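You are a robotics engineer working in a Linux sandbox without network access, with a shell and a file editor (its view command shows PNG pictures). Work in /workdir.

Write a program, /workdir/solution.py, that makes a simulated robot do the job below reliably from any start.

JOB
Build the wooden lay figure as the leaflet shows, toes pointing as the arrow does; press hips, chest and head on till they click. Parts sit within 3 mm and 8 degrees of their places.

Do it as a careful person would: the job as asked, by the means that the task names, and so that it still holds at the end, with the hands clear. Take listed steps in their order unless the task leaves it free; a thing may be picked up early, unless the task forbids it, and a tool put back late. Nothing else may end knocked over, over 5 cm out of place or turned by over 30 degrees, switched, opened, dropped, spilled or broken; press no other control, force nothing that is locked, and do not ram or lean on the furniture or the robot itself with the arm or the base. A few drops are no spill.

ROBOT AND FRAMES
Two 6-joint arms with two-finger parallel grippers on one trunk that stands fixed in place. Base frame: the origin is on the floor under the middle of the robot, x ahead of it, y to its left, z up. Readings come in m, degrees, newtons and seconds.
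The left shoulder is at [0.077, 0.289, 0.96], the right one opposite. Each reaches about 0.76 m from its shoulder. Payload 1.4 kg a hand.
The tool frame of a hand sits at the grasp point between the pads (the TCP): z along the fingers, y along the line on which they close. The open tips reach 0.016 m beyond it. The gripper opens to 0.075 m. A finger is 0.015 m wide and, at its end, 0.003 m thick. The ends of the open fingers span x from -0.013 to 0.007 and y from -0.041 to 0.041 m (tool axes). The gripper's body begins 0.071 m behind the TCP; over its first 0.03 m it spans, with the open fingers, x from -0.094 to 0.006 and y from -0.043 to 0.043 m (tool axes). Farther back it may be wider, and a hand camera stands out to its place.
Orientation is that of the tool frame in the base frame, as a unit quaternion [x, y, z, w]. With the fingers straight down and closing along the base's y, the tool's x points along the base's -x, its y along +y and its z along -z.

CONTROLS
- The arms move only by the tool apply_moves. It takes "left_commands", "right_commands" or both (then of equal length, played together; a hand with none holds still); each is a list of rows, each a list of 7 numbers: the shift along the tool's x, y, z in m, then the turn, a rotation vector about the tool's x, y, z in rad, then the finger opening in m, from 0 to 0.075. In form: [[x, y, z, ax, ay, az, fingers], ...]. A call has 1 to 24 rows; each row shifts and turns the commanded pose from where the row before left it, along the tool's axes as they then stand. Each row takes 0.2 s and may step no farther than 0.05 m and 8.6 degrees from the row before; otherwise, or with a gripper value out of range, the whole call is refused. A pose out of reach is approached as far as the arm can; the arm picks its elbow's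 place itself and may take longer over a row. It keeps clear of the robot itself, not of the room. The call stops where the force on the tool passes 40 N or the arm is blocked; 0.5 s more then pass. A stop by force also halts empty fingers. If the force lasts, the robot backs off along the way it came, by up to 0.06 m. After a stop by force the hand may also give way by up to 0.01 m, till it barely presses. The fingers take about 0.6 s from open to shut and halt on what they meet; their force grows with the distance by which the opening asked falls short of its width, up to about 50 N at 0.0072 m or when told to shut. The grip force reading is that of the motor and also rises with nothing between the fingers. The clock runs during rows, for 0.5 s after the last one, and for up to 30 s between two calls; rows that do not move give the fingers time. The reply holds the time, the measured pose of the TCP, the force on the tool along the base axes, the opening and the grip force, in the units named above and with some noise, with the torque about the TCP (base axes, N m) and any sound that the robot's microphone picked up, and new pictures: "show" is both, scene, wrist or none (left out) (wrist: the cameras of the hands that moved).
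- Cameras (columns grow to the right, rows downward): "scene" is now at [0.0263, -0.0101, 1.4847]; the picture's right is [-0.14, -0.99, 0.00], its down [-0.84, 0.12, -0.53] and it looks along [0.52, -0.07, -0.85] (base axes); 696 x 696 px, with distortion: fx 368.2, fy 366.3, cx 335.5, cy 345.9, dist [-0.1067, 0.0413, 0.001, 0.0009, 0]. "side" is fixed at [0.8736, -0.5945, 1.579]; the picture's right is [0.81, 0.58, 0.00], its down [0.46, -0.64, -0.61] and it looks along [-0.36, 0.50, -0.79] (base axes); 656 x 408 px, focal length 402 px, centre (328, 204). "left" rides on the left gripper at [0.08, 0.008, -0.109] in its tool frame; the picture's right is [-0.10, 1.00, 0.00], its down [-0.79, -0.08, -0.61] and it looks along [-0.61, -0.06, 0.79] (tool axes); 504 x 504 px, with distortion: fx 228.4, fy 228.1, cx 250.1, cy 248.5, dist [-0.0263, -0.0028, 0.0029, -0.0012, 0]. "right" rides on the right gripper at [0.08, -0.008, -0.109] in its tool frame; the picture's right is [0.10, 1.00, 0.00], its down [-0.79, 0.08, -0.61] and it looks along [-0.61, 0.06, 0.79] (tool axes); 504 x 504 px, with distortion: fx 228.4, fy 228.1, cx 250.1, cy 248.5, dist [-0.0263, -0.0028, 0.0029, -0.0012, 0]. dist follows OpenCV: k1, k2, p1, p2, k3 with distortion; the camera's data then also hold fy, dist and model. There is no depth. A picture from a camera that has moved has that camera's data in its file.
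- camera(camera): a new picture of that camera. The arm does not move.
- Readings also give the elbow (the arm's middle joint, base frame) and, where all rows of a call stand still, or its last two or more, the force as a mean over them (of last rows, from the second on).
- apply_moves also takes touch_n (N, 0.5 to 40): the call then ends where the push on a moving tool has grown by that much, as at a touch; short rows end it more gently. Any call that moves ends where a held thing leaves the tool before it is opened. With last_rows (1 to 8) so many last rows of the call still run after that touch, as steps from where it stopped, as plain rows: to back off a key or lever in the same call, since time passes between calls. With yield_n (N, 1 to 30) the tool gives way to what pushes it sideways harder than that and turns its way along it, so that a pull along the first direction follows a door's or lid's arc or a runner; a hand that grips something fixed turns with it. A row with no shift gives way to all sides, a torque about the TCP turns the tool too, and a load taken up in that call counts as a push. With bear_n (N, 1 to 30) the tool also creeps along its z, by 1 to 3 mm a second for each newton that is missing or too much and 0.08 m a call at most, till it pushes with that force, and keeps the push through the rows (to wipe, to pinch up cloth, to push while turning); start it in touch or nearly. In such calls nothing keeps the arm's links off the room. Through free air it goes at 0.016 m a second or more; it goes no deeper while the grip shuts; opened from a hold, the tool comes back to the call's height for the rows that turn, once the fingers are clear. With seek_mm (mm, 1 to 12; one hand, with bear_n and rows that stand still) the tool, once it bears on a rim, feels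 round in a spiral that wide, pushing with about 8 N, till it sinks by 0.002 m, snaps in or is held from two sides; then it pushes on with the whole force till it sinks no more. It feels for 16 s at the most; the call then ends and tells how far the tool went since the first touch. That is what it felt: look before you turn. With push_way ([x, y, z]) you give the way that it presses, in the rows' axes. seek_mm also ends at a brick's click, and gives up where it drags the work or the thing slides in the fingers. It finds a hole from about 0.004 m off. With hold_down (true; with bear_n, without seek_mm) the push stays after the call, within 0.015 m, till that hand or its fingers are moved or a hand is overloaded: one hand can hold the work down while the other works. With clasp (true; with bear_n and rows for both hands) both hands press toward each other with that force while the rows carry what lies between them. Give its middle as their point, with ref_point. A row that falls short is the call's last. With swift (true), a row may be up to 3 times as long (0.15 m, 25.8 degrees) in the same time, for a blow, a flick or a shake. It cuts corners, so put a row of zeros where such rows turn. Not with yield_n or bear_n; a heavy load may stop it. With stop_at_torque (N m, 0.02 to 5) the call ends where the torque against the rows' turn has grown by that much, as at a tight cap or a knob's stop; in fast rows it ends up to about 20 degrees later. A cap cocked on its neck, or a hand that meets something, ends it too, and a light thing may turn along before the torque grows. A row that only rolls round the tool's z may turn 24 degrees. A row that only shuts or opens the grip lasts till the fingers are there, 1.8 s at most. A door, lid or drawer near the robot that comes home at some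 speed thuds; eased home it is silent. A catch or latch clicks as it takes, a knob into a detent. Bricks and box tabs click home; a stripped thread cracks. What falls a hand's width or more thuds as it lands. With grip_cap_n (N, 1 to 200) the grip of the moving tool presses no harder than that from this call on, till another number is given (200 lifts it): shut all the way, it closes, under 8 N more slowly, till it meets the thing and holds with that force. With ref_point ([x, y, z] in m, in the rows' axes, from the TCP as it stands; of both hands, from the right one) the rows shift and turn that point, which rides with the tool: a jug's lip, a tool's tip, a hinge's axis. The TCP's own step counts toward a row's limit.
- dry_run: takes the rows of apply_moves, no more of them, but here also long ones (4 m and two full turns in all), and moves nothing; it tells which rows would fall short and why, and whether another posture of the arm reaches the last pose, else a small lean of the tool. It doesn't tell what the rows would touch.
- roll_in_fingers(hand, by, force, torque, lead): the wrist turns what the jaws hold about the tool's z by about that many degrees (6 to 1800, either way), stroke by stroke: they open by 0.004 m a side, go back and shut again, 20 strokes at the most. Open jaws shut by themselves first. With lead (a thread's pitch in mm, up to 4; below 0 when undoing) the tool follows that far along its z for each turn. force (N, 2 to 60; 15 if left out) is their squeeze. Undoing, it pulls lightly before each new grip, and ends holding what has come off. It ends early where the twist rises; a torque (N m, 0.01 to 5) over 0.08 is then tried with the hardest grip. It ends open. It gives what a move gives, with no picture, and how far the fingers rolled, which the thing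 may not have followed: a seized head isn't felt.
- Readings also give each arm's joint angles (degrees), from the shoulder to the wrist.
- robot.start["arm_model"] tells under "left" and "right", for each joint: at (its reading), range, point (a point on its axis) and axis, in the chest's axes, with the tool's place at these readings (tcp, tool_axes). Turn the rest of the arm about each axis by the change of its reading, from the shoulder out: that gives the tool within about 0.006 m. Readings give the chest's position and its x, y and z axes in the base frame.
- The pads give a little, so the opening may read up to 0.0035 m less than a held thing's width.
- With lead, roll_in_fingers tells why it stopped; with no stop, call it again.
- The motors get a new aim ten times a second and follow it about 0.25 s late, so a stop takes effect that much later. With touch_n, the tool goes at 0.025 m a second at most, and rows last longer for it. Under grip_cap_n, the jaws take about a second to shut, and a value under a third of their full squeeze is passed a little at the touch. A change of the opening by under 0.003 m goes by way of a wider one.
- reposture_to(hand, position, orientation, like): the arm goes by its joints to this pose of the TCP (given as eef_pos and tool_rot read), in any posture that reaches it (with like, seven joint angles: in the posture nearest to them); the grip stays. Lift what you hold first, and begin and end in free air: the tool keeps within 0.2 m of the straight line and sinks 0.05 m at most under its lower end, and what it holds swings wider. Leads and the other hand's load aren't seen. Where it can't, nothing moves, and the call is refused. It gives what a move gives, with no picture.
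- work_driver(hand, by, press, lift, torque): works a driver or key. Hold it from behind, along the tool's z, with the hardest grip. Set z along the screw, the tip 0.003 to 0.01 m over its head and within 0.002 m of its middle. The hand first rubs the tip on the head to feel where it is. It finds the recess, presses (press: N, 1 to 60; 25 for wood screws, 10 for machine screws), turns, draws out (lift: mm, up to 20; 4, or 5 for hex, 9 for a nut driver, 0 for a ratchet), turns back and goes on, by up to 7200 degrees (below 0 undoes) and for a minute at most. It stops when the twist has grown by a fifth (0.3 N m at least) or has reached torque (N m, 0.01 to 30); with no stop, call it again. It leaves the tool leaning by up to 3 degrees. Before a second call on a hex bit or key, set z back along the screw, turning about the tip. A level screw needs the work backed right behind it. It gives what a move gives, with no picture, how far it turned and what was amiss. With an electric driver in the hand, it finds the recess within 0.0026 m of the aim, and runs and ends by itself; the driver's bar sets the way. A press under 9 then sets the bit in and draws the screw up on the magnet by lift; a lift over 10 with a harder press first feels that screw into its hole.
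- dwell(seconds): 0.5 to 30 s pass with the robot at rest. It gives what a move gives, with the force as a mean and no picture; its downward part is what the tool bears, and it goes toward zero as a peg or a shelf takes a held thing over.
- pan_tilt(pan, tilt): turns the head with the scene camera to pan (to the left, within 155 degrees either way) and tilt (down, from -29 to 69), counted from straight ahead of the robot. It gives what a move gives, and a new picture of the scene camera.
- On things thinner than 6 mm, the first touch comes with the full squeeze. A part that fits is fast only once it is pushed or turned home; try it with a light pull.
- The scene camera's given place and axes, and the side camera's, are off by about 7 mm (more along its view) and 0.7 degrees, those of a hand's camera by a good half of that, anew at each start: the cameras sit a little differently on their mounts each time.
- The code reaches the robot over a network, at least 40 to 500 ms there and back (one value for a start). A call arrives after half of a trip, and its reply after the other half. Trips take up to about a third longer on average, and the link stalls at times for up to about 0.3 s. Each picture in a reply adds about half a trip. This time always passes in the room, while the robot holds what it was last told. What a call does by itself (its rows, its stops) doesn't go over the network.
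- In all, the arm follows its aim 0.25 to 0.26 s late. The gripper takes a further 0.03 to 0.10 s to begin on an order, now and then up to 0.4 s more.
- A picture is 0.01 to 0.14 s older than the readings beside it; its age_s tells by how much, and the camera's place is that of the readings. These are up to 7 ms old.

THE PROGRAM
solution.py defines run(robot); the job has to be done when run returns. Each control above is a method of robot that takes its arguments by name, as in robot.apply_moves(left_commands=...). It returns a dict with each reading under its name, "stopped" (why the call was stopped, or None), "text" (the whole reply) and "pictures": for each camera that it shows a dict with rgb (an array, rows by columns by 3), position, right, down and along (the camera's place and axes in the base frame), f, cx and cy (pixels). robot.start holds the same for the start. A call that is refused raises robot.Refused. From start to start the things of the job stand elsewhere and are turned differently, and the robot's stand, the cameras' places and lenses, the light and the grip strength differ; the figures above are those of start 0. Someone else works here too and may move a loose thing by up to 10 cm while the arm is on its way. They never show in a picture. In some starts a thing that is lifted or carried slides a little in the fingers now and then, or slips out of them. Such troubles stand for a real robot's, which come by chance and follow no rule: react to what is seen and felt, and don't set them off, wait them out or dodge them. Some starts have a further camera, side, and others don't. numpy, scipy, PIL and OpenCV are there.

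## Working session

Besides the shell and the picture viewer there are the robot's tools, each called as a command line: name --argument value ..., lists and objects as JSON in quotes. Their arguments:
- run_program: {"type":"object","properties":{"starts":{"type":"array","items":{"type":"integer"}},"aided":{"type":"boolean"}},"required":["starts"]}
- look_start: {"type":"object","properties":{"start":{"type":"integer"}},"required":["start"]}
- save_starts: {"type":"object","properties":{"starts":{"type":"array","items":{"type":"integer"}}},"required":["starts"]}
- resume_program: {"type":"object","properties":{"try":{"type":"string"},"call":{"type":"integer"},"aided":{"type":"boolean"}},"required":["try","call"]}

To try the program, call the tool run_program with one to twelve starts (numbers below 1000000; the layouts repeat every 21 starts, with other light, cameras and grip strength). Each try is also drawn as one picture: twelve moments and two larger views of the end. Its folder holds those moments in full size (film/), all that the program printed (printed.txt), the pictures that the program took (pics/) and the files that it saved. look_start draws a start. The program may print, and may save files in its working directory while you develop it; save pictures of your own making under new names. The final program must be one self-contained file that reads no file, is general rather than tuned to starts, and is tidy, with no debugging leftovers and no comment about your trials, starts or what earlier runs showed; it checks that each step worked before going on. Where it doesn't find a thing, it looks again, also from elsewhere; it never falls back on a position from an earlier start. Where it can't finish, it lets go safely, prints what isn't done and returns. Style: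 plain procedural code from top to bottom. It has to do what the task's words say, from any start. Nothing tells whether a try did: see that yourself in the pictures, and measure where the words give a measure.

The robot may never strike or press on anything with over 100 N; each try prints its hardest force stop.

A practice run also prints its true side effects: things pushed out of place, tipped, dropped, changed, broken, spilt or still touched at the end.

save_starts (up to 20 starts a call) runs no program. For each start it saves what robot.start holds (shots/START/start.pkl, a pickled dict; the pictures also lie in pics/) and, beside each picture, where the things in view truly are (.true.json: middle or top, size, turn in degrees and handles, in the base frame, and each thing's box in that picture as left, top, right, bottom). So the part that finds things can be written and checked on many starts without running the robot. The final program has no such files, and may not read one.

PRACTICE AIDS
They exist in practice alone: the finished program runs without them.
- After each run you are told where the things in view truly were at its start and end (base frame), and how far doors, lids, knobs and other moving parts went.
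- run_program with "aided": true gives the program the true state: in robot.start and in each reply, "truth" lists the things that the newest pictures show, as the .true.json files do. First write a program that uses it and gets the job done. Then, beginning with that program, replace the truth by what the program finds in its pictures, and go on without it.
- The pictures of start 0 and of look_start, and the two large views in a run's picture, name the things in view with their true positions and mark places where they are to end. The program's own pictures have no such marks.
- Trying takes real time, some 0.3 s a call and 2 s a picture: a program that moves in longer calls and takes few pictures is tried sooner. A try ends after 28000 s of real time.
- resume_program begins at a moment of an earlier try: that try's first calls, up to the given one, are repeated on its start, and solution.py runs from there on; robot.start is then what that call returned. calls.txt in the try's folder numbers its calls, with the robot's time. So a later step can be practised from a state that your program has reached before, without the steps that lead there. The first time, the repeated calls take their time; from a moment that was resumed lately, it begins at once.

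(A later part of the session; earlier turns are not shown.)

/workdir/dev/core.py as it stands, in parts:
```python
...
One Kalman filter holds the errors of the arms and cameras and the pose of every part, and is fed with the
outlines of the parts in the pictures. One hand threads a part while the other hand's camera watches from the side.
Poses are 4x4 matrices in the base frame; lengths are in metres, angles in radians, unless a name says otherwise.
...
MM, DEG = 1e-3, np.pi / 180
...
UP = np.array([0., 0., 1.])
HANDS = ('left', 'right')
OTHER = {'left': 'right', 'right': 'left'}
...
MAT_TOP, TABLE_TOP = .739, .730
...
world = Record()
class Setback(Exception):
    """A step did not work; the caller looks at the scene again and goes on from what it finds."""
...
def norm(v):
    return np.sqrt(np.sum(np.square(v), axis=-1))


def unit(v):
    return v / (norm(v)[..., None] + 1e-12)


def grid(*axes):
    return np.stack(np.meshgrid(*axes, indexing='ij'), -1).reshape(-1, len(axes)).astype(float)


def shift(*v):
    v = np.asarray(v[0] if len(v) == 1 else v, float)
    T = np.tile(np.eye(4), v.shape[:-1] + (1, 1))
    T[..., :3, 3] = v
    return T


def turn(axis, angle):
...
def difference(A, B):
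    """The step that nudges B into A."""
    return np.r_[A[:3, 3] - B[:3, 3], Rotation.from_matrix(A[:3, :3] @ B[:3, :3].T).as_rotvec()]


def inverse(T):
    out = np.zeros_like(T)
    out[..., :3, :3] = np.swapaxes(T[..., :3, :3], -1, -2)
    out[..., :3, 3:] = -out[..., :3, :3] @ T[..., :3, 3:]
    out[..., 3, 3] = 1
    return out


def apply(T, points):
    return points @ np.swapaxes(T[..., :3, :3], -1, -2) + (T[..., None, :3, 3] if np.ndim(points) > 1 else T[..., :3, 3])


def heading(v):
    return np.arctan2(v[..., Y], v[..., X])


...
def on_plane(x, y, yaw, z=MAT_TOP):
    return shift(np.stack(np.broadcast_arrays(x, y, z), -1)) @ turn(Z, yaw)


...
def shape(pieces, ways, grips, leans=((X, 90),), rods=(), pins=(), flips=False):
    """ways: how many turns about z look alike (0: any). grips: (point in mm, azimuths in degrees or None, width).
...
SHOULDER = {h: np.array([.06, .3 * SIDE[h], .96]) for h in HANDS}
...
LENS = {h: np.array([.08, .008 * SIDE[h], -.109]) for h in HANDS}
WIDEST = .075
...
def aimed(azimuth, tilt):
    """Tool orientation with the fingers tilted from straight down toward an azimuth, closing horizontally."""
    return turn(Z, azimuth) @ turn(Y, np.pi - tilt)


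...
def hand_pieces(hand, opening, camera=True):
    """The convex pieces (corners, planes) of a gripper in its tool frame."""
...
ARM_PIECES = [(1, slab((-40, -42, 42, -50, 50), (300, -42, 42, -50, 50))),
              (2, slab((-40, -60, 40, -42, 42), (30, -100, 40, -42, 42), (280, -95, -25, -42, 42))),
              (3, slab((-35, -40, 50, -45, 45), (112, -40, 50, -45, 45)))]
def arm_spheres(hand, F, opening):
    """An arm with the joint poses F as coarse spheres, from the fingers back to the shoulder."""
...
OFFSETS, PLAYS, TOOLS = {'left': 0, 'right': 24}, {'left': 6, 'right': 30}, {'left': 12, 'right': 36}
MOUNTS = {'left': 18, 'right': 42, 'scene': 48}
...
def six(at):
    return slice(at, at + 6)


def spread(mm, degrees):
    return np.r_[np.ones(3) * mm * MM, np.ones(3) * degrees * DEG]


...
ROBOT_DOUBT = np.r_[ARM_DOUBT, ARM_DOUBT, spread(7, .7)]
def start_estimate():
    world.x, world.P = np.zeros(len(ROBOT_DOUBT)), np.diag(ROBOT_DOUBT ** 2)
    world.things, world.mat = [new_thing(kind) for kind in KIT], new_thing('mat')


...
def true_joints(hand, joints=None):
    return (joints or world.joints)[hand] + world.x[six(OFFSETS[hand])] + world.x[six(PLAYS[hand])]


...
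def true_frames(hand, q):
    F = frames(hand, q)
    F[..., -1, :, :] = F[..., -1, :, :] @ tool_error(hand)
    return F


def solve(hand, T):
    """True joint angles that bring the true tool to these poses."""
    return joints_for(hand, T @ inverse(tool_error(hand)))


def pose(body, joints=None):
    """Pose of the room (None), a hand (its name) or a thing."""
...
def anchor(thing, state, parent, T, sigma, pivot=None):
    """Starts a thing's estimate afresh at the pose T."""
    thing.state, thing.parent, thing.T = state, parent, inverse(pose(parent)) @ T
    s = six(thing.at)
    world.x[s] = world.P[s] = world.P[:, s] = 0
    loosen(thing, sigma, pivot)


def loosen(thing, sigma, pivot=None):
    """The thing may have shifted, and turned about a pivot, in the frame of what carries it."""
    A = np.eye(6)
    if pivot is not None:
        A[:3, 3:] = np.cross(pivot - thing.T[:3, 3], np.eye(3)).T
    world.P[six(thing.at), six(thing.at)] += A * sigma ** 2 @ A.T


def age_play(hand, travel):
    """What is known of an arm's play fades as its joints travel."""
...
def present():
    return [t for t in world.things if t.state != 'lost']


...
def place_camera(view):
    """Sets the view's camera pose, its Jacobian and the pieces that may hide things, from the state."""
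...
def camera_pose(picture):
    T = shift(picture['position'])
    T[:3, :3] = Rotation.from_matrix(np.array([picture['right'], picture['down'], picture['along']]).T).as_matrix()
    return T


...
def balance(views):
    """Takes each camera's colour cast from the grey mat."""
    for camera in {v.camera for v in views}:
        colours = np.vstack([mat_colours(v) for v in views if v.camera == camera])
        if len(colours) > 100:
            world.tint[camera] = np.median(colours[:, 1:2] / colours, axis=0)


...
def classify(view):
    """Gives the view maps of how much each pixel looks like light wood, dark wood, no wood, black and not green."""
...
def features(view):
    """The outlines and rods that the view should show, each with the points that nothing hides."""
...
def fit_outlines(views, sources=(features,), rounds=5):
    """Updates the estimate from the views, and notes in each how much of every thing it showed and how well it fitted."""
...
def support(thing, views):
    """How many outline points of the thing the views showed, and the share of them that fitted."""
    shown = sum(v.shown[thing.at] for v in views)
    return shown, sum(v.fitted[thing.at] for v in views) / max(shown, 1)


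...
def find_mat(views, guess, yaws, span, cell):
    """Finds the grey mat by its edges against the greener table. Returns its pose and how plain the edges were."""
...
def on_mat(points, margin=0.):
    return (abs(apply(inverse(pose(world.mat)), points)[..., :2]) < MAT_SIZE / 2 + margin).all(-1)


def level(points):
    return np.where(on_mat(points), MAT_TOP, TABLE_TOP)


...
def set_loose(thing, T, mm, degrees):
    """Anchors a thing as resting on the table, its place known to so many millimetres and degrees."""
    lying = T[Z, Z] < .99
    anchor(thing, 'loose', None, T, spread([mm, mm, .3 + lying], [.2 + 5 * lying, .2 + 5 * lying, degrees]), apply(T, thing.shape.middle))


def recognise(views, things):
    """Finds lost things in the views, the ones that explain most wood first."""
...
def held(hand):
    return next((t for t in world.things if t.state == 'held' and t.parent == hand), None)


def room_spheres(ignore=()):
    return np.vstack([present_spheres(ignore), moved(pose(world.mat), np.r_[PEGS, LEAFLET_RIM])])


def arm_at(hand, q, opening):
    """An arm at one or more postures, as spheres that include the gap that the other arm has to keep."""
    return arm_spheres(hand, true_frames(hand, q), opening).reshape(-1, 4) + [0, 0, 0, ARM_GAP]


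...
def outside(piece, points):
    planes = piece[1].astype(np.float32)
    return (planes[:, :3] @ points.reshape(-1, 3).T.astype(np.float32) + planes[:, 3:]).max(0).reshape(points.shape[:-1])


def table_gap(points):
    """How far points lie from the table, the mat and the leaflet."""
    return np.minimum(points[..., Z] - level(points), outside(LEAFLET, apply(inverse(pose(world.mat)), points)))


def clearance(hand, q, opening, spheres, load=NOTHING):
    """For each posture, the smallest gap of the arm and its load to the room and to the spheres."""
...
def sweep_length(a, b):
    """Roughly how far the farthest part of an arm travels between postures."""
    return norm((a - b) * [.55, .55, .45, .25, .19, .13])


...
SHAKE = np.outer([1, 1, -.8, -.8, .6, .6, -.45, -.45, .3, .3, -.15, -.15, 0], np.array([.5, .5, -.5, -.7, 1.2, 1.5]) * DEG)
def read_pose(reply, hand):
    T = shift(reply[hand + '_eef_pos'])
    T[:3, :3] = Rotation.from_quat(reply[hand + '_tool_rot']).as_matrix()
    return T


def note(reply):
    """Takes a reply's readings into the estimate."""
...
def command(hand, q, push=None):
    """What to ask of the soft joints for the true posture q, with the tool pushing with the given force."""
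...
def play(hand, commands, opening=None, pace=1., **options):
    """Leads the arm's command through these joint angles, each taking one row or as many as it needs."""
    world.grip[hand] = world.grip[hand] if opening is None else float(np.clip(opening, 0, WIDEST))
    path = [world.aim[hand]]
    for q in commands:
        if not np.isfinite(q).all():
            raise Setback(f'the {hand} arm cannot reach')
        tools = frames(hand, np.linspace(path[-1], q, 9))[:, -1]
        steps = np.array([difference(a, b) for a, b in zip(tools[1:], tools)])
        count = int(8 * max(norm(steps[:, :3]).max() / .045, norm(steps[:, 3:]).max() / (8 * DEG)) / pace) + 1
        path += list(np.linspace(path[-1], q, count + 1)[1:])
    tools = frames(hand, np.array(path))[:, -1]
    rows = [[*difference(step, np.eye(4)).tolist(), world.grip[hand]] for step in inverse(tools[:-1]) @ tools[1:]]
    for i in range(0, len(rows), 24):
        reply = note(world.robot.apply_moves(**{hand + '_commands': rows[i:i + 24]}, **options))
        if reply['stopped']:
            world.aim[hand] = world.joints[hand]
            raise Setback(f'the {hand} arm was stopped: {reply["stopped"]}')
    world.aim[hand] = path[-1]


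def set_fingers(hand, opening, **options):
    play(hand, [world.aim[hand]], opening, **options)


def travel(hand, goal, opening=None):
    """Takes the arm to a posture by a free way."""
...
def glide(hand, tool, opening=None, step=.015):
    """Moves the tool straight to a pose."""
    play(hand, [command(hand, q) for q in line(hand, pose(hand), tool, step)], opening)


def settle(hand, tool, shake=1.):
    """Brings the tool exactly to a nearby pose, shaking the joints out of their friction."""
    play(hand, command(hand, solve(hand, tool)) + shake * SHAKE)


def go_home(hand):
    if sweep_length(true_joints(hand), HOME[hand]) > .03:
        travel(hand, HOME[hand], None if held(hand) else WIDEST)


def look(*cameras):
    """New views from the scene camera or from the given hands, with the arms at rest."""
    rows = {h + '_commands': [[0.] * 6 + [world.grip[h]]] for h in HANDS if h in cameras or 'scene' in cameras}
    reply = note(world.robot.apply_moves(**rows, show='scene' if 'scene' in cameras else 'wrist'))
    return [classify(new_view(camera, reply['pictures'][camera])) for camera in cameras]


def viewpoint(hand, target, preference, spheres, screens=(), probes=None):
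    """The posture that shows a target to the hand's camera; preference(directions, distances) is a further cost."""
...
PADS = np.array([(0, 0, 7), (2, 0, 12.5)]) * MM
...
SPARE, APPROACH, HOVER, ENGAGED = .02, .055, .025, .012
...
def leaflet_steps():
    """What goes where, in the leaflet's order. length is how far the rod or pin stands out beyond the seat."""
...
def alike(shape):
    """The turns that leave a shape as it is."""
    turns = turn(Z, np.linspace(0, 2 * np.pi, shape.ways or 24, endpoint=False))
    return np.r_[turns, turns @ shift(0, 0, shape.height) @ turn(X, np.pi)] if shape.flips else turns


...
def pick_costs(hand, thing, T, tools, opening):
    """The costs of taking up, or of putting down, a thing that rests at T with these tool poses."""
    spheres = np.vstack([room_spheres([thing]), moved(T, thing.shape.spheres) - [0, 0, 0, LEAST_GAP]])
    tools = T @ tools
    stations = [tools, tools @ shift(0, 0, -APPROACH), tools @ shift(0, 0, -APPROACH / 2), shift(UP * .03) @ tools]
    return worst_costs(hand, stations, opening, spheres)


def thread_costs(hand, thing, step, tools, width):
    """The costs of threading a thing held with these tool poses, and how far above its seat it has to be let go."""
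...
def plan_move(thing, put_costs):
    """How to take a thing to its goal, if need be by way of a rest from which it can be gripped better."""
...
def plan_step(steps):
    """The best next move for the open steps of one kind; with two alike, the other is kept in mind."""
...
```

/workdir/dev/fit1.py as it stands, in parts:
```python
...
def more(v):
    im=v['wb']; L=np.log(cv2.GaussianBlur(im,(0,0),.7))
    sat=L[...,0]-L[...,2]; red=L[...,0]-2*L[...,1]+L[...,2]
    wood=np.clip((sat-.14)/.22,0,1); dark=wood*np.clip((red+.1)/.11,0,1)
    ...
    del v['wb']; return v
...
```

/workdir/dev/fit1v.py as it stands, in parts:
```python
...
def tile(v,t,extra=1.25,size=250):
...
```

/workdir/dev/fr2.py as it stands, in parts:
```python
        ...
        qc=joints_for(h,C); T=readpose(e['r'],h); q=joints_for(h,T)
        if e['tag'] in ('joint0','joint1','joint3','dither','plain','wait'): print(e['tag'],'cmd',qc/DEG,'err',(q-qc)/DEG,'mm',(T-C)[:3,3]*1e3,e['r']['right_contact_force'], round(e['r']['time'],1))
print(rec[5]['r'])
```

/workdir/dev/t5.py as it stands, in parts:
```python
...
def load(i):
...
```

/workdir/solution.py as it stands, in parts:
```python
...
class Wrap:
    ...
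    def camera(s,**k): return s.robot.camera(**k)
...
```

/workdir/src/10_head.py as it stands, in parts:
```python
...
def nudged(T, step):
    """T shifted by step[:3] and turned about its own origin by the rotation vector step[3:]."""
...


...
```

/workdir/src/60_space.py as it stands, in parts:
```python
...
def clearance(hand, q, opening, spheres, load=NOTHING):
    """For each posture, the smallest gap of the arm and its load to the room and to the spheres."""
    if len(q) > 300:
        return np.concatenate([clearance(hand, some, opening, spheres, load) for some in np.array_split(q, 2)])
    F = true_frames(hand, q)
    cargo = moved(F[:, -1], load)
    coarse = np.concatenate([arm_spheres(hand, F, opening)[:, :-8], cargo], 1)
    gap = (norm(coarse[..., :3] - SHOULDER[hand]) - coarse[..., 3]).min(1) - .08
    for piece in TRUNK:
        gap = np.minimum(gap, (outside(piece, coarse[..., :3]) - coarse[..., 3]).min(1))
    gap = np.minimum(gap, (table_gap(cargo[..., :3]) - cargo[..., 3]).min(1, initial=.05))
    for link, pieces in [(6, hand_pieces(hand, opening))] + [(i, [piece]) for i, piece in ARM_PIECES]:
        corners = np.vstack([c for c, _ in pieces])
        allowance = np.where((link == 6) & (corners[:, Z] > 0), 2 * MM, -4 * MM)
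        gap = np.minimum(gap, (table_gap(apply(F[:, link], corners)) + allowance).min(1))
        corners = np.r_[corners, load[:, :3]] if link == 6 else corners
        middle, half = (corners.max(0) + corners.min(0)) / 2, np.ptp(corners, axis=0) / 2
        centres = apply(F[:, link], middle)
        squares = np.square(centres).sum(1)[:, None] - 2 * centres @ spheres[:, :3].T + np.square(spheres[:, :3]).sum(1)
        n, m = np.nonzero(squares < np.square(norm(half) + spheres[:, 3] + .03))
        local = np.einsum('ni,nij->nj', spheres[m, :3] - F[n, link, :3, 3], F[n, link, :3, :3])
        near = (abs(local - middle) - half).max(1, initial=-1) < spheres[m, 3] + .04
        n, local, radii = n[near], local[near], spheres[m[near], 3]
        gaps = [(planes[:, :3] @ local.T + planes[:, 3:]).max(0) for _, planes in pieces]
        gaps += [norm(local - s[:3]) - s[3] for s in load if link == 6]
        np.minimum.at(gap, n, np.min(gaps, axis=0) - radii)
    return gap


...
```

```bash
cd /workdir && df -h . | tail -1 && python - <<'EOF'
p='src/60_space.py'; s=open(p).read()
s=s.replace('''    """How far points lie from the table, the mat and the leaflet."""
    return np.minimum(points[..., Z] - level(points), outside''','''    """How far points lie from the leaflet, and above the table and any lost thing that may stand on it."""
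    unseen = max([0] + [t.shape.spheres[:, Z].max() for t in world.things if t.state == 'lost'])
    return np.minimum(points[..., Z] - level(points) - unseen, outside''')
open(p,'w').write(s)
p='src/57_recognise.py'; s=open(p).read()
s=s.replace('''    anchor(thing, 'loose', None, T, spread([mm, mm, .3 + lying], [.2 + 5 * lying, .2 + 5 * lying, degrees]), apply(T, thing.shape.middle))''','''    sigma = spread([mm, mm, .3 + lying], [.2 + 5 * lying, .2 + 5 * lying, degrees * (lying or thing.shape.ways > 0)])
    anchor(thing, 'loose', None, T, sigma, apply(T, thing.shape.middle))''')
open(p,'w').write(s)
EOF
cat > src/75_survey.py <<'EOF'


# ---------------------------------------------------------------------------------------------------- looking round

SURVEY = {'right': [(-.12, -.36, -35, 55), (.08, -.3, 10, 40), (.05, -.12, 40, 50), (-.14, -.14, -20, 70), (-.1, .05, 20, 45)],
          'left': [(-.12, .36, 35, 55), (-.03, .25, -35, 45), (-.16, .12, 20, 70), (-.03, -.02, -10, 40), (-.14, -.14, -25, 50)]}


def look_down(hand, target, swing, dip, distance):
    """A view of a place on the table, from about this side, this steeply and this far."""
    wish = aimed(heading(target - SHOULDER[hand]) + swing, np.pi / 2 - dip)[:3, Z]
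    other = OTHER[hand]
    spheres = np.vstack([room_spheres(), arm_at(other, true_joints(other), WIDEST)])
    travel(hand, viewpoint(hand, target, lambda d, r: 5 * norm(d - wish) + 12 * abs(r - distance), spheres), WIDEST)
    return look(hand)[0]


def fit_in_turn(views, sources, rounds):
    """Fits views that were taken one after the other, with the arms moving in between."""
    for view in views:
        for hand in HANDS:
            age_play(hand, np.ones(6))
        fit_outlines([view], sources, rounds)
    for hand in HANDS:
        age_play(hand, np.full(6, 3))
    for view in views:
        place_camera(view)


def survey():
    """Finds the mat and all the parts, and with them the errors of the arms and cameras."""
    for hand in HANDS:
        go_home(hand)
    note(world.robot.pan_tilt(pan=-5, tilt=55))
    scene, = look('scene')
    T, _ = find_mat([scene], on_plane(.6, 0, 0), np.arange(-70, 71, 3) * DEG, .35, .01)
    anchor(world.mat, 'fixed', None, T, spread([15, 15, 0], [0, 0, 2]))
    views = [scene]
    for hand, places in SURVEY.items():
        views += [look_down(hand, apply(T, np.array([x, y, 0])), swing * DEG, dip * DEG, .3) for x, y, swing, dip in places]
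        go_home(hand)
    balance(views)
    views = [classify(view) for view in views]
    recognise(views[:1], world.things[:1])
    loosen(world.things[0], spread([8, 8, 0], 0))
    sources = fingertips, mat_edges, features
    fit_in_turn(views, sources, 8)
    for _ in range(2):
        for thing in world.things:
            thing.state = 'lost'
        recognise(views, world.things)
        world.P[:len(ROBOT_DOUBT), :len(ROBOT_DOUBT)] += np.diag((ROBOT_DOUBT / 3) ** 2)
        loosen(world.mat, spread([5, 5, 0], [0, 0, .5]))
        for thing in present():
            loosen(thing, spread([3, 3, 0], 0))
        fit_in_turn(views, sources, 5)


def refit(views, *doubts):
    """Fits the views, allowing each (thing, sigma) to have moved that much, or if need be much more."""
    x, P = world.x.copy(), world.P.copy()
    for scale in 1, 6:
        for thing, sigma in doubts:
            loosen(thing, sigma * scale, apply(thing.T, thing.shape.middle))
        fit_outlines(views)
        misfits = [thing for thing, _ in doubts if support(thing, views)[1] < .7]
        if not misfits:
            return
        world.x, world.P = x.copy(), P.copy()
    raise Setback(f'the {misfits[0].kind} is not where it should be')
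EOF
cat > src/80_act.py <<'EOF'


# ---------------------------------------------------------------------------------------------------- handling

ON_TABLE, IN_FINGERS = spread([.7, .7, 0], [0, 0, .7]), spread(.4, .7)
STAND_WEIGHT = 5.5


def grasp_of(thing):
    """The pose of the tool that holds a thing, in the thing's frame."""
    return inverse(pose(thing)) @ pose(thing.parent)


def pick(thing, move):
    hand = move.hand
    go_home(OTHER[hand])
    thing.failed_grips.append((hand, pose(thing) @ move.take))
    travel(hand, solve(hand, pose(thing) @ move.take @ shift(0, 0, -APPROACH)), move.opening)
    refit(look(hand), (thing, ON_TABLE))
    glide(hand, pose(thing) @ move.take @ shift(0, 0, -.006), move.opening)
    refit(look(hand), (thing, ON_TABLE))
    settle(hand, pose(thing) @ move.take)
    set_fingers(hand, 0)
    if not max(move.width - .006, .0015) < world.opening[hand] < move.width + .004:
        raise Setback(f'the fingers did not shut on the {thing.kind}')
    anchor(thing, 'held', hand, pose(hand) @ inverse(move.hold), spread([1.5, .6, 1.5], 3), PADS[0])
    world.push[hand] = UP * STAND_WEIGHT * (thing.kind == 'stand')
    glide(hand, shift(UP * .03) @ pose(hand), step=.008)
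    refit(look(hand), (thing, IN_FINGERS))
    thing.failed_grips.pop()


def let_go(hand, opening):
    world.push[hand] = np.zeros(3)
    play(hand, [command(hand, true_joints(hand))] * 2)
    set_fingers(hand, opening)


def put_down(thing, rest, opening):
    hand, turns = thing.parent, alike(thing.shape)
    goal = rest @ turns[pick_costs(hand, thing, rest, turns @ grasp_of(thing), opening).argmin()]
    travel(hand, solve(hand, shift(UP * .03) @ goal @ grasp_of(thing)))
    refit(look(hand), (thing, IN_FINGERS))
    glide(hand, shift(UP * .004) @ goal @ grasp_of(thing), step=.008)
    world.push[hand] = np.zeros(3)
    settle(hand, shift(UP * -.002) @ goal @ grasp_of(thing), .6)
    let_go(hand, opening)
    set_loose(thing, goal, 3, 5)
    glide(hand, pose(hand) @ shift(0, 0, -APPROACH))
    refit(look(hand), (thing, ON_TABLE))


def thread(thing, step, width):
    hand, watcher, stand, turns = thing.parent, OTHER[thing.parent], world.things[0], alike(thing.shape)
    costs, drops = thread_costs(hand, thing, step, turns @ grasp_of(thing), width)
    k = costs.argmin()
    if not np.isfinite(costs[k]):
        raise Setback(f'the {thing.kind} is held too awkwardly')

    def tool_at(z):
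        return pose(step.base) @ step.seat @ shift(0, 0, z) @ turns[k] @ grasp_of(thing)

    def mouth():
        return (inverse(pose(step.base) @ step.seat) @ pose(thing) @ inverse(turns[k]))[:3, 3]

    tip = pose(step.base) @ step.seat @ shift(0, 0, step.length)
    way = solve(hand, np.array([tool_at(step.length + HOVER), tool_at(drops[k]), tool_at(drops[k]) @ shift(0, 0, -.04)]))
    F = true_frames(hand, solve(hand, tool_at(step.length)))
    across = unit(np.cross(tip[:3, Z], tip[:3, 3] - apply(F[-1], LENS[hand])))
    spheres = np.vstack([room_spheres(), arm_at(hand, np.r_[way, [true_joints(hand)]], width)])
    screens = [(F[-1], piece) for piece in hand_pieces(hand, width)] + [(F[i], piece) for i, piece in ARM_PIECES]
    travel(watcher, viewpoint(watcher, tip[:3, 3], lambda d, r: 12 * r - 6 * abs(d @ across) + 2 * abs(d[:, Z] + .3), spheres,
                              screens, apply(tip, grid([0], [0], [-.02, .004]))), WIDEST)
    travel(hand, way[0])
    for attempt in range(14):
        refit(look(hand, watcher), (thing, IN_FINGERS), (stand, ON_TABLE))
        at = mouth()
        trace('mouth', at * 1e3 - [0, 0, step.length * 1e3])
        if at[Z] < step.length - min(.005, step.length / 3) and norm(at[:2]) < .002:
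            break
        if at[Z] < step.length + .001:
            glide(hand, shift(tip[:3, Z] * (step.length + .005 - at[Z])) @ pose(hand))
            settle(hand, tool_at(step.length + .004))
        elif at[Z] > step.length + .008 or norm(at[:2]) > .0015:
            settle(hand, tool_at(step.length + .004))
        else:
            heights = step.length + np.linspace(.003, -.01, 14)
            shakes = SHAKE[0] * .6 * np.r_[np.tile([1, 1, -1, -1], 3), 0, 0][:, None]
            play(hand, [command(hand, solve(hand, tool_at(z))) + s for z, s in zip(heights, shakes)])
    else:
        raise Setback(f'the {thing.kind} did not find its rod')
    if step.press:
        for force in 5, 10, 15, 20, 25, 30, 35:
            world.push[hand] = -UP * force
            play(hand, [command(hand, solve(hand, tool_at(mouth()[Z] - .002)))] * 3, pace=.3)
            trace('press', force, mouth() * 1e3, world.reply[hand + '_contact_force'], world.reply['text'][-300:])
            if 'click' in world.reply['text']:
                break
    else:
        glide(hand, tool_at(drops[k]), step=.01)
    trace('down', mouth() * 1e3, drops[k], world.reply[hand + '_contact_force'])
    let_go(hand, width + SPARE / 2)
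    anchor(thing, 'mounted', step.base, pose(step.base) @ step.seat @ turns[k], spread([.4, .4, 1.5], [1, 1, 4 * (thing.shape.ways > 0)]))
    step.thing = thing
    loosen(stand, spread([3, 3, 0], [0, 0, 3]))
    glide(hand, pose(hand) @ shift(0, 0, -.04))
    refit(look(hand, watcher), (thing, IN_FINGERS), (stand, ON_TABLE))
    trace('seated', difference(inverse(pose(step.base) @ step.seat) @ pose(thing) @ inverse(turns[k]), np.eye(4)) / spread(1, 1))


def place_stand():
    stand = world.things[0]
    spots = grid(np.arange(.38, .54, .01), np.arange(-.12, .121, .01), [MAT_TOP])
    spheres = room_spheres([stand])
    room = (norm(spots[:, None, :2] - spheres[:, :2]) - spheres[:, 3]).min(1) - .062
    cost = np.where(on_mat(spots, -.068) & (room > .008), .1 * np.exp(-room / .02) + norm(spots[:, :2] - [.42, 0]), np.inf)
    rests = [shift(spots[cost.argmin()]) @ turn(Z, yaw * DEG) for yaw in (-90, 90)]
    moves = [plan_move(stand, lambda hand, g: pick_costs(hand, stand, rest, g.holds, g.opening).min(0)) for rest in rests]
    k = np.argmin([move.cost for move in moves])
    trace('stand to', rests[k][:3, 3], cost.min(), moves[k].cost)
    pick(stand, moves[k])
    put_down(stand, rests[k], moves[k].opening)


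def run(robot):
    world.robot, world.joints, world.opening = robot, {}, {}
    start_estimate()
    note(robot.start)
    world.aim, world.grip, world.push = dict(world.joints), {h: WIDEST for h in HANDS}, {h: np.zeros(3) for h in HANDS}
    world.tint = {camera: np.ones(3) for camera in MOUNTS}
    world.mount = {h: inverse(read_pose(robot.start, h)) @ camera_pose(robot.start['pictures'][h]) for h in HANDS}
    world.steps = leaflet_steps()
    survey()
    place_stand()
    build()


def build():
    while any(step.thing is None for step in world.steps):
        kind = next(step.kind for step in world.steps if step.thing is None)
        thing, step, move = plan_step([step for step in world.steps if step.kind == kind and step.thing is None])
        pick(thing, move)
        if move.rest is None:
            thread(thing, step, move.width)
        else:
            put_down(thing, move.rest, move.opening)
    for hand in HANDS:
        go_home(hand)
EOF
cat > dev/hooks.py <<'EOF'


# ==== development hooks (not part of the final program) ====
import pickle as _pk, time as _tm, os as _os, sys as _sys, traceback as _tb
cv2.setNumThreads(1)
np.set_printoptions(precision=2, suppress=True, linewidth=220, legacy='1.25')
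_D = Record(n=0, depth=0, save=True, t0=_tm.time(), snap=0)
def trace(*a):
    print(f"[{_D.n:4d} {getattr(world, 'reply', {}).get('time', 0):6.0f}s cpu{_tm.process_time():4.0f}]" + '  ' * _D.depth, *a, flush=True)
class _Logged:
    def __init__(s, robot):
        s.robot, s.start, s.Refused = robot, robot.start, robot.Refused; _os.makedirs('log', exist_ok=True); s.keep('start', {}, robot.start)
    def keep(s, name, kw, r):
        if not _D.save: return
        e = {k: v for k, v in r.items() if k != 'pictures'}
        e['pictures'] = {c: dict(p, rgb=cv2.imencode('.png', np.ascontiguousarray(p['rgb'], np.uint8))[1]) for c, p in (r.get('pictures') or {}).items() if c != 'side'}
        _pk.dump((name, kw, e), open(f'log/{_D.n:04d}.pkl', 'wb'))
    def __getattr__(s, name):
        def call(**kw):
            r = getattr(s.robot, name)(**kw); _D.n += 1; s.keep(name, kw, r)
            snd = [l for l in r.get('text', '').split('\n') if 'sound' in l or 'heard' in l]
            if snd or r.get('stopped'): trace('   ', snd, r.get('stopped'))
            return r
        return call
def _snapshot(name, args):
    if _D.save:
        _pk.dump(({k: v for k, v in vars(world).items() if k not in ('robot', 'reply')}, args), open(f'log/{_D.n:04d}_{name}.snap', 'wb'))
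def _say(a):
    if hasattr(a, 'kind') and hasattr(a, 'state'): return f'{a.kind}@{np.round(pose(a)[:3, 3], 3).tolist()}' + (f' lean{np.degrees(np.arccos(np.clip(pose(a)[2, 2], -1, 1))):.0f}')
    if hasattr(a, 'take'): return f"{a.hand} cost {a.cost:.1f} tilt {np.degrees(np.arccos(np.clip(-a.hold[2, 2], -1, 1))):.0f}" + (' REST' if a.rest is not None else '')
    return a if isinstance(a, str) else ''
def _wrap(name):
    f = globals()[name]
    def g(*a, **k):
        trace(name, *[_say(x) for x in a]); _snapshot(name, a); _D.depth += 1
        try: return f(*a, **k)
        except Setback as e: trace('SETBACK', e); raise
        finally: _D.depth -= 1
    globals()[name] = g
for _n in ('survey', 'place_stand', 'pick', 'put_down', 'thread', 'recover', 'search', 'press', 'inspect'):
    if _n in globals(): _wrap(_n)
def _draw(v, k=1.5):
    im = cv2.resize((255 * (v.rgb[..., ::-1] / 255.) ** .7).astype(np.uint8), None, fx=k, fy=k, interpolation=cv2.INTER_CUBIC)
    for f in features(v):
        for p in np.round(((f.pixels + .5) * k - .5) * 16).astype(np.int32): cv2.circle(im, (int(p[0]), int(p[1])), 9, (0, 255, 0) if f.material is not None else (255, 0, 255), -1, cv2.LINE_AA, 4)
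    return im[::-1, ::-1] if v.camera != 'scene' else im
_refit = refit
def refit(views, *doubts, **k):
    try: return _refit(views, *doubts, **k)
    finally:
        trace('  fit', '+'.join(v.camera[0] for v in views), *[f'{t.kind} {support(t, views)[0]:.0f}/{support(t, views)[1]:.2f}' for t, _ in doubts], *[f'open {world.opening[h] * 1e3:.1f}' for h in HANDS if held(h)])
        for v in views:
            place_camera(v); cv2.imwrite(f'log/{_D.n:04d}_{v.camera}.jpg', _draw(v))
_survey = survey
def survey():
    _survey(); trace(*[_say(t) if t.state != 'lost' else t.kind + ' LOST' for t in world.things])
    for h in HANDS: trace(h, world.x[six(OFFSETS[h])] / DEG, world.x[six(TOOLS[h])][:3] * 1e3)
_run = run
def run(robot):
    try: _run(_Logged(robot))
    except Exception: _tb.print_exc(file=_sys.stdout)
    import resource; trace('end; real', round(_tm.time() - _D.t0), 'MB', resource.getrusage(resource.RUSAGE_SELF).ru_maxrss // 1024)
EOF
cat > tools/build.py <<'EOF'
import glob,sys,re
src=''.join(open(f).read() for f in sorted(glob.glob('/workdir/src/*.py'))).rstrip()+'\n'
open('/workdir/dev/core.py','w').write(src+'\n\ndef trace(*a): print(*a)\n')
open('/workdir/dev/full.py','w').write(src+open('/workdir/dev/hooks.py').read())
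if 'dev' in sys.argv: open('/workdir/solution.py','w').write(src+open('/workdir/dev/hooks.py').read()+''.join(open(f).read() for f in sys.argv[2:]))
if 'final' in sys.argv: open('/workdir/solution.py','w').write(re.sub(r'(?m)^ *trace\(.*\)\n','',src))
EOF
cat > dev/replay.py <<'EOF'
# python dev/replay.py RUN [snap]: replays logged replies through the present code
import sys,os,pickle,glob; sys.path.insert(0,'/workdir/dev')
import full; from full import *
class Fake:
    Refused=type('Refused',(Exception,),{})
    def __init__(s,run,n=0): s.run=run; s.n=n; s.start=s.get()[2]
    def get(s):
        f=f'{s.run}/log/{s.n:04d}.pkl'
        if not os.path.exists(f): raise SystemExit('log ends')
        name,kw,e=pickle.load(open(f,'rb'))
        for p in e['pictures'].values(): p['rgb']=cv2.imdecode(p['rgb'],1)
        return name,kw,e
    def __getattr__(s,name):
        def call(**kw):
            s.n+=1; n,k,e=s.get()
            while kw.get('show') and not k.get('show'): s.n+=1; n,k,e=s.get()
            if k.get('show') and not kw.get('show'): s.n-=1; n,k,e=s.get()
            full._D.n=s.n-1
            return e
        return call
def restore(run,snap):
    f=sorted(glob.glob(f'{run}/log/{snap}*.snap'))[0]; w,args=pickle.load(open(f,'rb')); vars(world).update(w); n=int(os.path.basename(f)[:4])
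    full._D.save=False; full._D.n=n; world.robot=full._Logged(Fake(run,n)); world.reply=world.robot.start
    return os.path.basename(f)[5:-5],args
os.makedirs('/tmp/rp/log',exist_ok=True)
if __name__=='__main__':
    run_dir=os.path.abspath(sys.argv[1]); os.chdir('/tmp/rp'); full._D.save=False
    if len(sys.argv)>2: name,args=restore(run_dir,sys.argv[2]); getattr(full,name)(*args)
    else: full.run(Fake(run_dir))
EOF
python tools/build.py dev && python -c "import solution"
```

```text
/dev/vda        252G  1.8G   80G   3% /
```

run_program --starts '[0,5]' --aided true

```text
start 0: the program ran to its end; ended at 0 s after 0 calls; force stops 0; side effects: none; picture: runs/007_start0/film.png
truly, at the start (base frame, m): figure stand middle [0.558, 0.063, 0.82], turned 174.0 degrees; waist ball middle [0.474, -0.109, 0.746], turned 147.0 degrees; wooden foot middle [0.448, 0.022, 0.745], turned -137.0 degrees; wooden shin middle [0.455, 0.082, 0.763], turned 85.0 degrees; knee ball middle [0.453, -0.067, 0.746], turned 142.0 degrees; wooden thigh middle [0.462, 0.282, 0.766], turned -128.0 degrees; wooden upper arm middle [0.402, -0.265, 0.76], turned 102.0 degrees; wooden forearm middle [0.68, -0.273, 0.756], turned 101.0 degrees; wooden hand middle [0.734, -0.27, 0.753], turned -39.0 degrees; wooden foot middle [0.625, -0.253, 0.745], turned -4.0 degrees; wooden shin middle [0.697, -0.132, 0.763], turned 93.0 degrees; knee ball middle [0.388, -0.069, 0.746], turned 2.0 degrees; wooden thigh middle [0.468, 0.19, 0.766], turned 153.0 degrees; wooden upper arm middle [0.405, -0.353, 0.76], turned 118.0 degrees; wooden forearm middle [0.412, -0.099, 0.756], turned 77.0 degrees; wooden hand middle [0.754, -0.302, 0.753], turned 118.0 degrees
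truly, at the end (base frame, m): figure stand middle [0.558, 0.063, 0.82], turned 174.0 degrees; waist ball middle [0.474, -0.109, 0.746], turned 147.0 degrees; wooden foot middle [0.448, 0.022, 0.745], turned -137.0 degrees; wooden shin middle [0.455, 0.082, 0.763], turned 85.0 degrees; knee ball middle [0.453, -0.067, 0.746], turned 142.0 degrees; wooden thigh middle [0.462, 0.282, 0.766], turned -128.0 degrees; wooden upper arm middle [0.402, -0.265, 0.76], turned 102.0 degrees; wooden forearm middle [0.68, -0.273, 0.756], turned 101.0 degrees; wooden hand middle [0.734, -0.27, 0.753], turned -39.0 degrees; wooden foot middle [0.625, -0.253, 0.745], turned -4.0 degrees; wooden shin middle [0.697, -0.132, 0.763], turned 93.0 degrees; knee ball middle [0.388, -0.069, 0.746], turned 2.0 degrees; wooden thigh middle [0.468, 0.19, 0.766], turned 153.0 degrees; wooden upper arm middle [0.405, -0.353, 0.76], turned 118.0 degrees; wooden forearm middle [0.412, -0.099, 0.756], turned 77.0 degrees; wooden hand middle [0.754, -0.302, 0.753], turned 118.0 degrees
[   0      0s cpu   1] survey
[   0      0s cpu   1]   SETBACK the left arm has no free way
Traceback (most recent call last):
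  File "solution.py", line 1550, in run
    try: _run(_Logged(robot))
         ~~~~^^^^^^^^^^^^^^^^
  File "solution.py", line 1475, in run
    survey()
    ~~~~~~^^
  File "solution.py", line 1546, in survey
    _survey(); trace(*[_say(t) if t.state != 'lost' else t.kind + ' LOST' for t in world.things])
    ~~~~~~~^^
  File "solution.py", line 1526, in g
    try: return f(*a, **k)
                ~^^^^^^^^^
  File "solution.py", line 1305, in survey
    go_home(hand)
    ~~~~~~~^^^^^^
  File "solution.py", line 1089, in go_home
    travel(hand, HOME[hand], None if held(hand) else WIDEST)
    ~~~~~~^^^^^^^^^^^^^^^^^^^^^^^^^^^^^^^^^^^^^^^^^^^^^^^^^^
  File "solution.py", line 1063, in travel
    way = route(hand, goal, wide)
  File "solution.py", line 985, in route
    raise Setback(f'the {hand} arm has no free way')
<run_path>.Setback: the left arm has no free way
[   0      0s cpu   1] end; real 0 MB 141

start 5: the program ran to its end; ended at 0 s after 0 calls; force stops 0; side effects: none; picture: runs/007_start5/film.png
truly, at the start (base frame, m): figure stand middle [0.485, 0.029, 0.82], turned -90.0 degrees; waist ball middle [0.532, -0.351, 0.746], turned 179.0 degrees; wooden foot middle [0.543, 0.254, 0.745], turned -79.0 degrees; wooden shin middle [0.578, 0.314, 0.763], turned 178.0 degrees; knee ball middle [0.38, 0.015, 0.746], turned -175.0 degrees; wooden thigh middle [0.414, 0.421, 0.766], turned 19.0 degrees; wooden upper arm middle [0.419, 0.12, 0.76], turned 82.0 degrees; wooden forearm middle [0.528, 0.127, 0.756], turned 102.0 degrees; wooden hand middle [0.321, -0.36, 0.753], turned 163.0 degrees; wooden foot middle [0.325, 0.112, 0.745], turned -27.0 degrees; wooden shin middle [0.572, 0.081, 0.763], turned -75.0 degrees; knee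 ball middle [0.52, 0.423, 0.746], turned 94.0 degrees; wooden thigh middle [0.584, 0.163, 0.766], turned -25.0 degrees; wooden upper arm middle [0.499, -0.271, 0.76], turned 131.0 degrees; wooden forearm middle [0.597, -0.009, 0.756], turned -7.0 degrees; wooden hand middle [0.647, -0.426, 0.745], turned -82.0 degrees
truly, at the end (base frame, m): figure stand middle [0.485, 0.029, 0.82], turned -90.0 degrees; waist ball middle [0.532, -0.351, 0.746], turned 179.0 degrees; wooden foot middle [0.543, 0.254, 0.745], turned -79.0 degrees; wooden shin middle [0.578, 0.314, 0.763], turned 178.0 degrees; knee ball middle [0.38, 0.015, 0.746], turned -175.0 degrees; wooden thigh middle [0.414, 0.421, 0.766], turned 19.0 degrees; wooden upper arm middle [0.419, 0.12, 0.76], turned 82.0 degrees; wooden forearm middle [0.528, 0.127, 0.756], turned 102.0 degrees; wooden hand middle [0.321, -0.36, 0.753], turned 163.0 degrees; wooden foot middle [0.325, 0.112, 0.745], turned -27.0 degrees; wooden shin middle [0.572, 0.081, 0.763], turned -75.0 degrees; knee ball middle [0.52, 0.423, 0.746], turned 94.0 degrees; wooden thigh middle [0.584, 0.163, 0.766], turned -25.0 degrees; wooden upper arm middle [0.499, -0.271, 0.76], turned 131.0 degrees; wooden forearm middle [0.597, -0.009, 0.756], turned -7.0 degrees; wooden hand middle [0.647, -0.426, 0.745], turned -82.0 degrees
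[   0      0s cpu   1] survey
[   0      0s cpu   1]   SETBACK the left arm has no free way
Traceback (most recent call last):
  File "solution.py", line 1550, in run
    try: _run(_Logged(robot))
         ~~~~^^^^^^^^^^^^^^^^
  File "solution.py", line 1475, in run
    survey()
    ~~~~~~^^
  File "solution.py", line 1546, in survey
    _survey(); trace(*[_say(t) if t.state != 'lost' else t.kind + ' LOST' for t in world.things])
    ~~~~~~~^^
  File "solution.py", line 1526, in g
    try: return f(*a, **k)
                ~^^^^^^^^^
  File "solution.py", line 1305, in survey
    go_home(hand)
    ~~~~~~~^^^^^^
  File "solution.py", line 1089, in go_home
    travel(hand, HOME[hand], None if held(hand) else WIDEST)
    ~~~~~~^^^^^^^^^^^^^^^^^^^^^^^^^^^^^^^^^^^^^^^^^^^^^^^^^^
  File "solution.py", line 1063, in travel
    way = route(hand, goal, wide)
  File "solution.py", line 985, in route
    raise Setback(f'the {hand} arm has no free way')
<run_path>.Setback: the left arm has no free way
[   0      0s cpu   1] end; real 0 MB 141
```

```bash
cd /workdir && wc -l src/*.py && cat > /tmp/d.py <<'EOF'
import sys; sys.path.insert(0,'/workdir/dev')
from replay import *
name,args=restore('/workdir/runs/007_start0','0000')
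h='left'; S=np.vstack([room_spheres(),arm_at('right',true_joints('right'),.075)])
q=np.linspace(true_joints(h),HOME[h],12); print(clearance(h,q,.075,S),clearance(h,q,.075,S[:1]))
print(sweep_length(q[:,None],q[[0,-1]]).T)
EOF
python /tmp/d.py
```

```text
  121 src/10_head.py
   84 src/20_parts.py
   88 src/30_arm.py
  147 src/40_filter.py
  271 src/50_measure.py
   38 src/55_mat.py
  124 src/57_recognise.py
  124 src/60_space.py
  116 src/65_motion.py
  159 src/70_plan.py
   70 src/75_survey.py
  148 src/80_act.py
 1490 total
[ 0.    0.01  0.01  0.01  0.01  0.01  0.01  0.01  0.    0.   -0.   -0.  ] [ 0.    0.01  0.01  0.01  0.01  0.01  0.01  0.01  0.    0.   -0.   -0.  ]
[[0.   0.07 0.15 0.22 0.3  0.37 0.44 0.52 0.59 0.67 0.74 0.81]
 [0.81 0.74 0.67 0.59 0.52 0.44 0.37 0.3  0.22 0.15 0.07 0.  ]]
```

```bash
cd /workdir && cat >> /tmp/d.py <<'EOF'
F=true_frames(h,q); c=arm_spheres(h,F,.075)[:,:-8]
print((norm(c[...,:3]-SHOULDER[h])-c[...,3]).min(1)-.08,[(outside(p,c[...,:3])-c[...,3]).min(1) for p in TRUNK])
for link,pieces in [(6,hand_pieces(h,.075))]+[(i,[p]) for i,p in ARM_PIECES]:
    print(link,table_gap(apply(F[:,link],np.vstack([c for c,_ in pieces]))).min(1))
EOF
python /tmp/d.py
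```

```text
[ 0.    0.01  0.01  0.01  0.01  0.01  0.01  0.01  0.    0.   -0.   -0.  ] [ 0.    0.01  0.01  0.01  0.01  0.01  0.01  0.01  0.    0.   -0.   -0.  ]
[[0.   0.07 0.15 0.22 0.3  0.37 0.44 0.52 0.59 0.67 0.74 0.81]
 [0.81 0.74 0.67 0.59 0.52 0.44 0.37 0.3  0.22 0.15 0.07 0.  ]]
[0.17 0.16 0.15 0.15 0.14 0.13 0.12 0.12 0.11 0.1  0.1  0.09] [array([0.13, 0.14, 0.14, 0.14, 0.15, 0.15, 0.15, 0.14, 0.14, 0.16, 0.17, 0.18]), array([0.13, 0.12, 0.12, 0.14, 0.16, 0.18, 0.19, 0.2 , 0.2 , 0.19, 0.19, 0.18])]
6 [0.05 0.07 0.08 0.09 0.1  0.12 0.13 0.14 0.16 0.17 0.18 0.19]
1 [0.01 0.01 0.01 0.01 0.02 0.01 0.01 0.01 0.01 0.01 0.   0.  ]
2 [0.26 0.27 0.27 0.28 0.28 0.28 0.28 0.27 0.27 0.26 0.25 0.24]
3 [0.2  0.21 0.22 0.24 0.25 0.26 0.26 0.26 0.27 0.28 0.28 0.28]
```

```bash
cd /workdir && python - <<'EOF'
p='src/60_space.py'; s=open(p).read()
s=s.replace("allowance = np.where((link == 6) & (corners[:, Z] > 0), 2 * MM, -4 * MM)","allowance = np.where((link == 6) & (corners[:, Z] > 0), 2 * MM, -4 * MM) + (link == 1)")
open(p,'w').write(s)
EOF
python tools/build.py dev && cat > dev/dry.py <<'EOF'
# kinematic stand-in: runs the survey's motion on a start without pictures that change
import sys,os,pickle; sys.path.insert(0,'/workdir/dev')
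import full; from full import *
os.makedirs('/tmp/rp/log',exist_ok=True); os.chdir('/tmp/rp'); full._D.save=False
class Dry:
    Refused=Exception
    def __init__(s,i): s.start=pickle.load(open(f'/workdir/shots/{i}/start.pkl','rb')); s.T={h:read_pose(s.start,h) for h in HANDS}; s.t=0
    def rep(s):
        r=dict(s.start,time=s.t,stopped=None,text='')
        for h in HANDS: r[h+'_eef_pos']=s.T[h][:3,3]; r[h+'_tool_rot']=Rotation.from_matrix(s.T[h][:3,:3]).as_quat()
        return r
    def pan_tilt(s,**k): return s.rep()
    def apply_moves(s,**k):
        for h in HANDS:
            for r in k.get(h+'_commands',[]):
                assert norm(np.array(r[:3]))<=.05 and norm(np.array(r[3:6]))<=8.6*DEG
                s.T[h]=s.T[h]@nudged(np.eye(4),np.array(r[:6])); s.t+=.2
        return s.rep()
full.recognise=lambda *a:sys.exit()
_t=full.travel
def tr(h,q,*a): _t(h,q,*a); print(h,q/DEG,world.reply['time'],apply(pose(h),LENS[h]))
full.travel=tr
full.run(Dry(int(sys.argv[1])))
EOF
python dev/dry.py 0; python dev/dry.py 16
```

```text
[   0      0s cpu   1] survey
left [ 35.   -30.51 107.52  57.99   0.     0.  ] 1.9999999999999998 [0.15 0.37 1.12]
right [-35.   -30.51 107.52  57.99  -0.    -0.  ] 3.600000000000001 [ 0.15 -0.37  1.12]
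right [-10.78  32.43  70.73  64.81   9.03  36.39] 5.600000000000002 [ 0.41 -0.31  1.03]
right [-10.81  50.92  41.81  53.77 -10.79 -15.8 ] 7.400000000000004 [ 0.5  -0.41  0.99]
right [ -0.39  44.4   52.67  54.43 -21.24 -33.71] 8.400000000000002 [ 0.5  -0.35  0.99]
right [10.01 28.85 68.31 68.49  4.39 16.65] 9.999999999999996 [ 0.36 -0.22  1.06]
right [ 22.91  12.01 101.65  33.12 -11.71 -17.22] 11.59999999999999 [ 0.35 -0.21  0.99]
right [-35.   -30.51 107.52  57.99  -0.    -0.  ] 14.199999999999982 [ 0.15 -0.37  1.12]
left [-14.62  12.89  98.11  57.26  -9.41 -38.21] 15.799999999999976 [0.29 0.18 1.03]
left [-3.83 19.26 91.5  41.56 22.34 35.93] 17.999999999999968 [0.41 0.33 0.99]
left [-37.35  42.21  46.68  76.74  -4.34 -16.45] 19.399999999999963 [0.33 0.07 1.06]
left [-33.2   50.77  42.09  53.65  10.79  15.8 ] 20.59999999999996 [0.45 0.08 0.99]
left [-44.15  40.13  43.62  63.19  12.2   17.99] 21.599999999999955 [0.37 0.04 1.07]
left [ 35.   -30.51 107.52  57.99   0.     0.  ] 25.39999999999994 [0.15 0.37 1.12]
[   0      0s cpu   1] survey
left [ 35.   -30.51 107.52  57.99   0.     0.  ] 1.9999999999999998 [0.15 0.37 1.12]
right [-35.   -30.51 107.52  57.99  -0.    -0.  ] 3.600000000000001 [ 0.15 -0.37  1.12]
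right [ 9.27 57.95 28.57 60.25 11.67 17.16] 6.800000000000003 [ 0.51 -0.21  0.99]
right [  8.31  47.48  43.92  46.02 -16.19 -16.88] 8.200000000000003 [ 0.53 -0.26  1.01]
right [ 10.05  37.81  62.88  54.17 -25.19 -42.21] 9.2 [ 0.49 -0.28  1.  ]
right [23.77 32.72 65.93 57.61  8.08 17.73] 10.999999999999993 [ 0.38 -0.14  1.03]
right [ 34.51  10.48 103.5   32.82 -11.77 -17.32] 12.599999999999987 [ 0.32 -0.16  0.99]
right [-35.   -30.51 107.52  57.99  -0.    -0.  ] 15.399999999999977 [ 0.15 -0.37  1.12]
left [-31.63 -31.16 126.92  72.46  -9.35 -37.92] 16.99999999999997 [0.08 0.22 1.06]
left [ 12.42 -27.9  134.24  52.54  28.58  51.07] 19.599999999999962 [0.19 0.39 0.99]
left [-42.76  17.93  83.77  63.97  -4.46 -16.91] 21.399999999999956 [0.24 0.1  1.06]
left [-22.3   18.72  93.08  34.91  11.46  16.83] 22.399999999999952 [0.38 0.2  0.99]
left [-35.43  44.18  53.81  48.53  10.87  15.92] 23.39999999999995 [0.43 0.07 0.99]
left [ 35.   -30.51 107.52  57.99   0.     0.  ] 27.199999999999935 [0.15 0.37 1.12]
```

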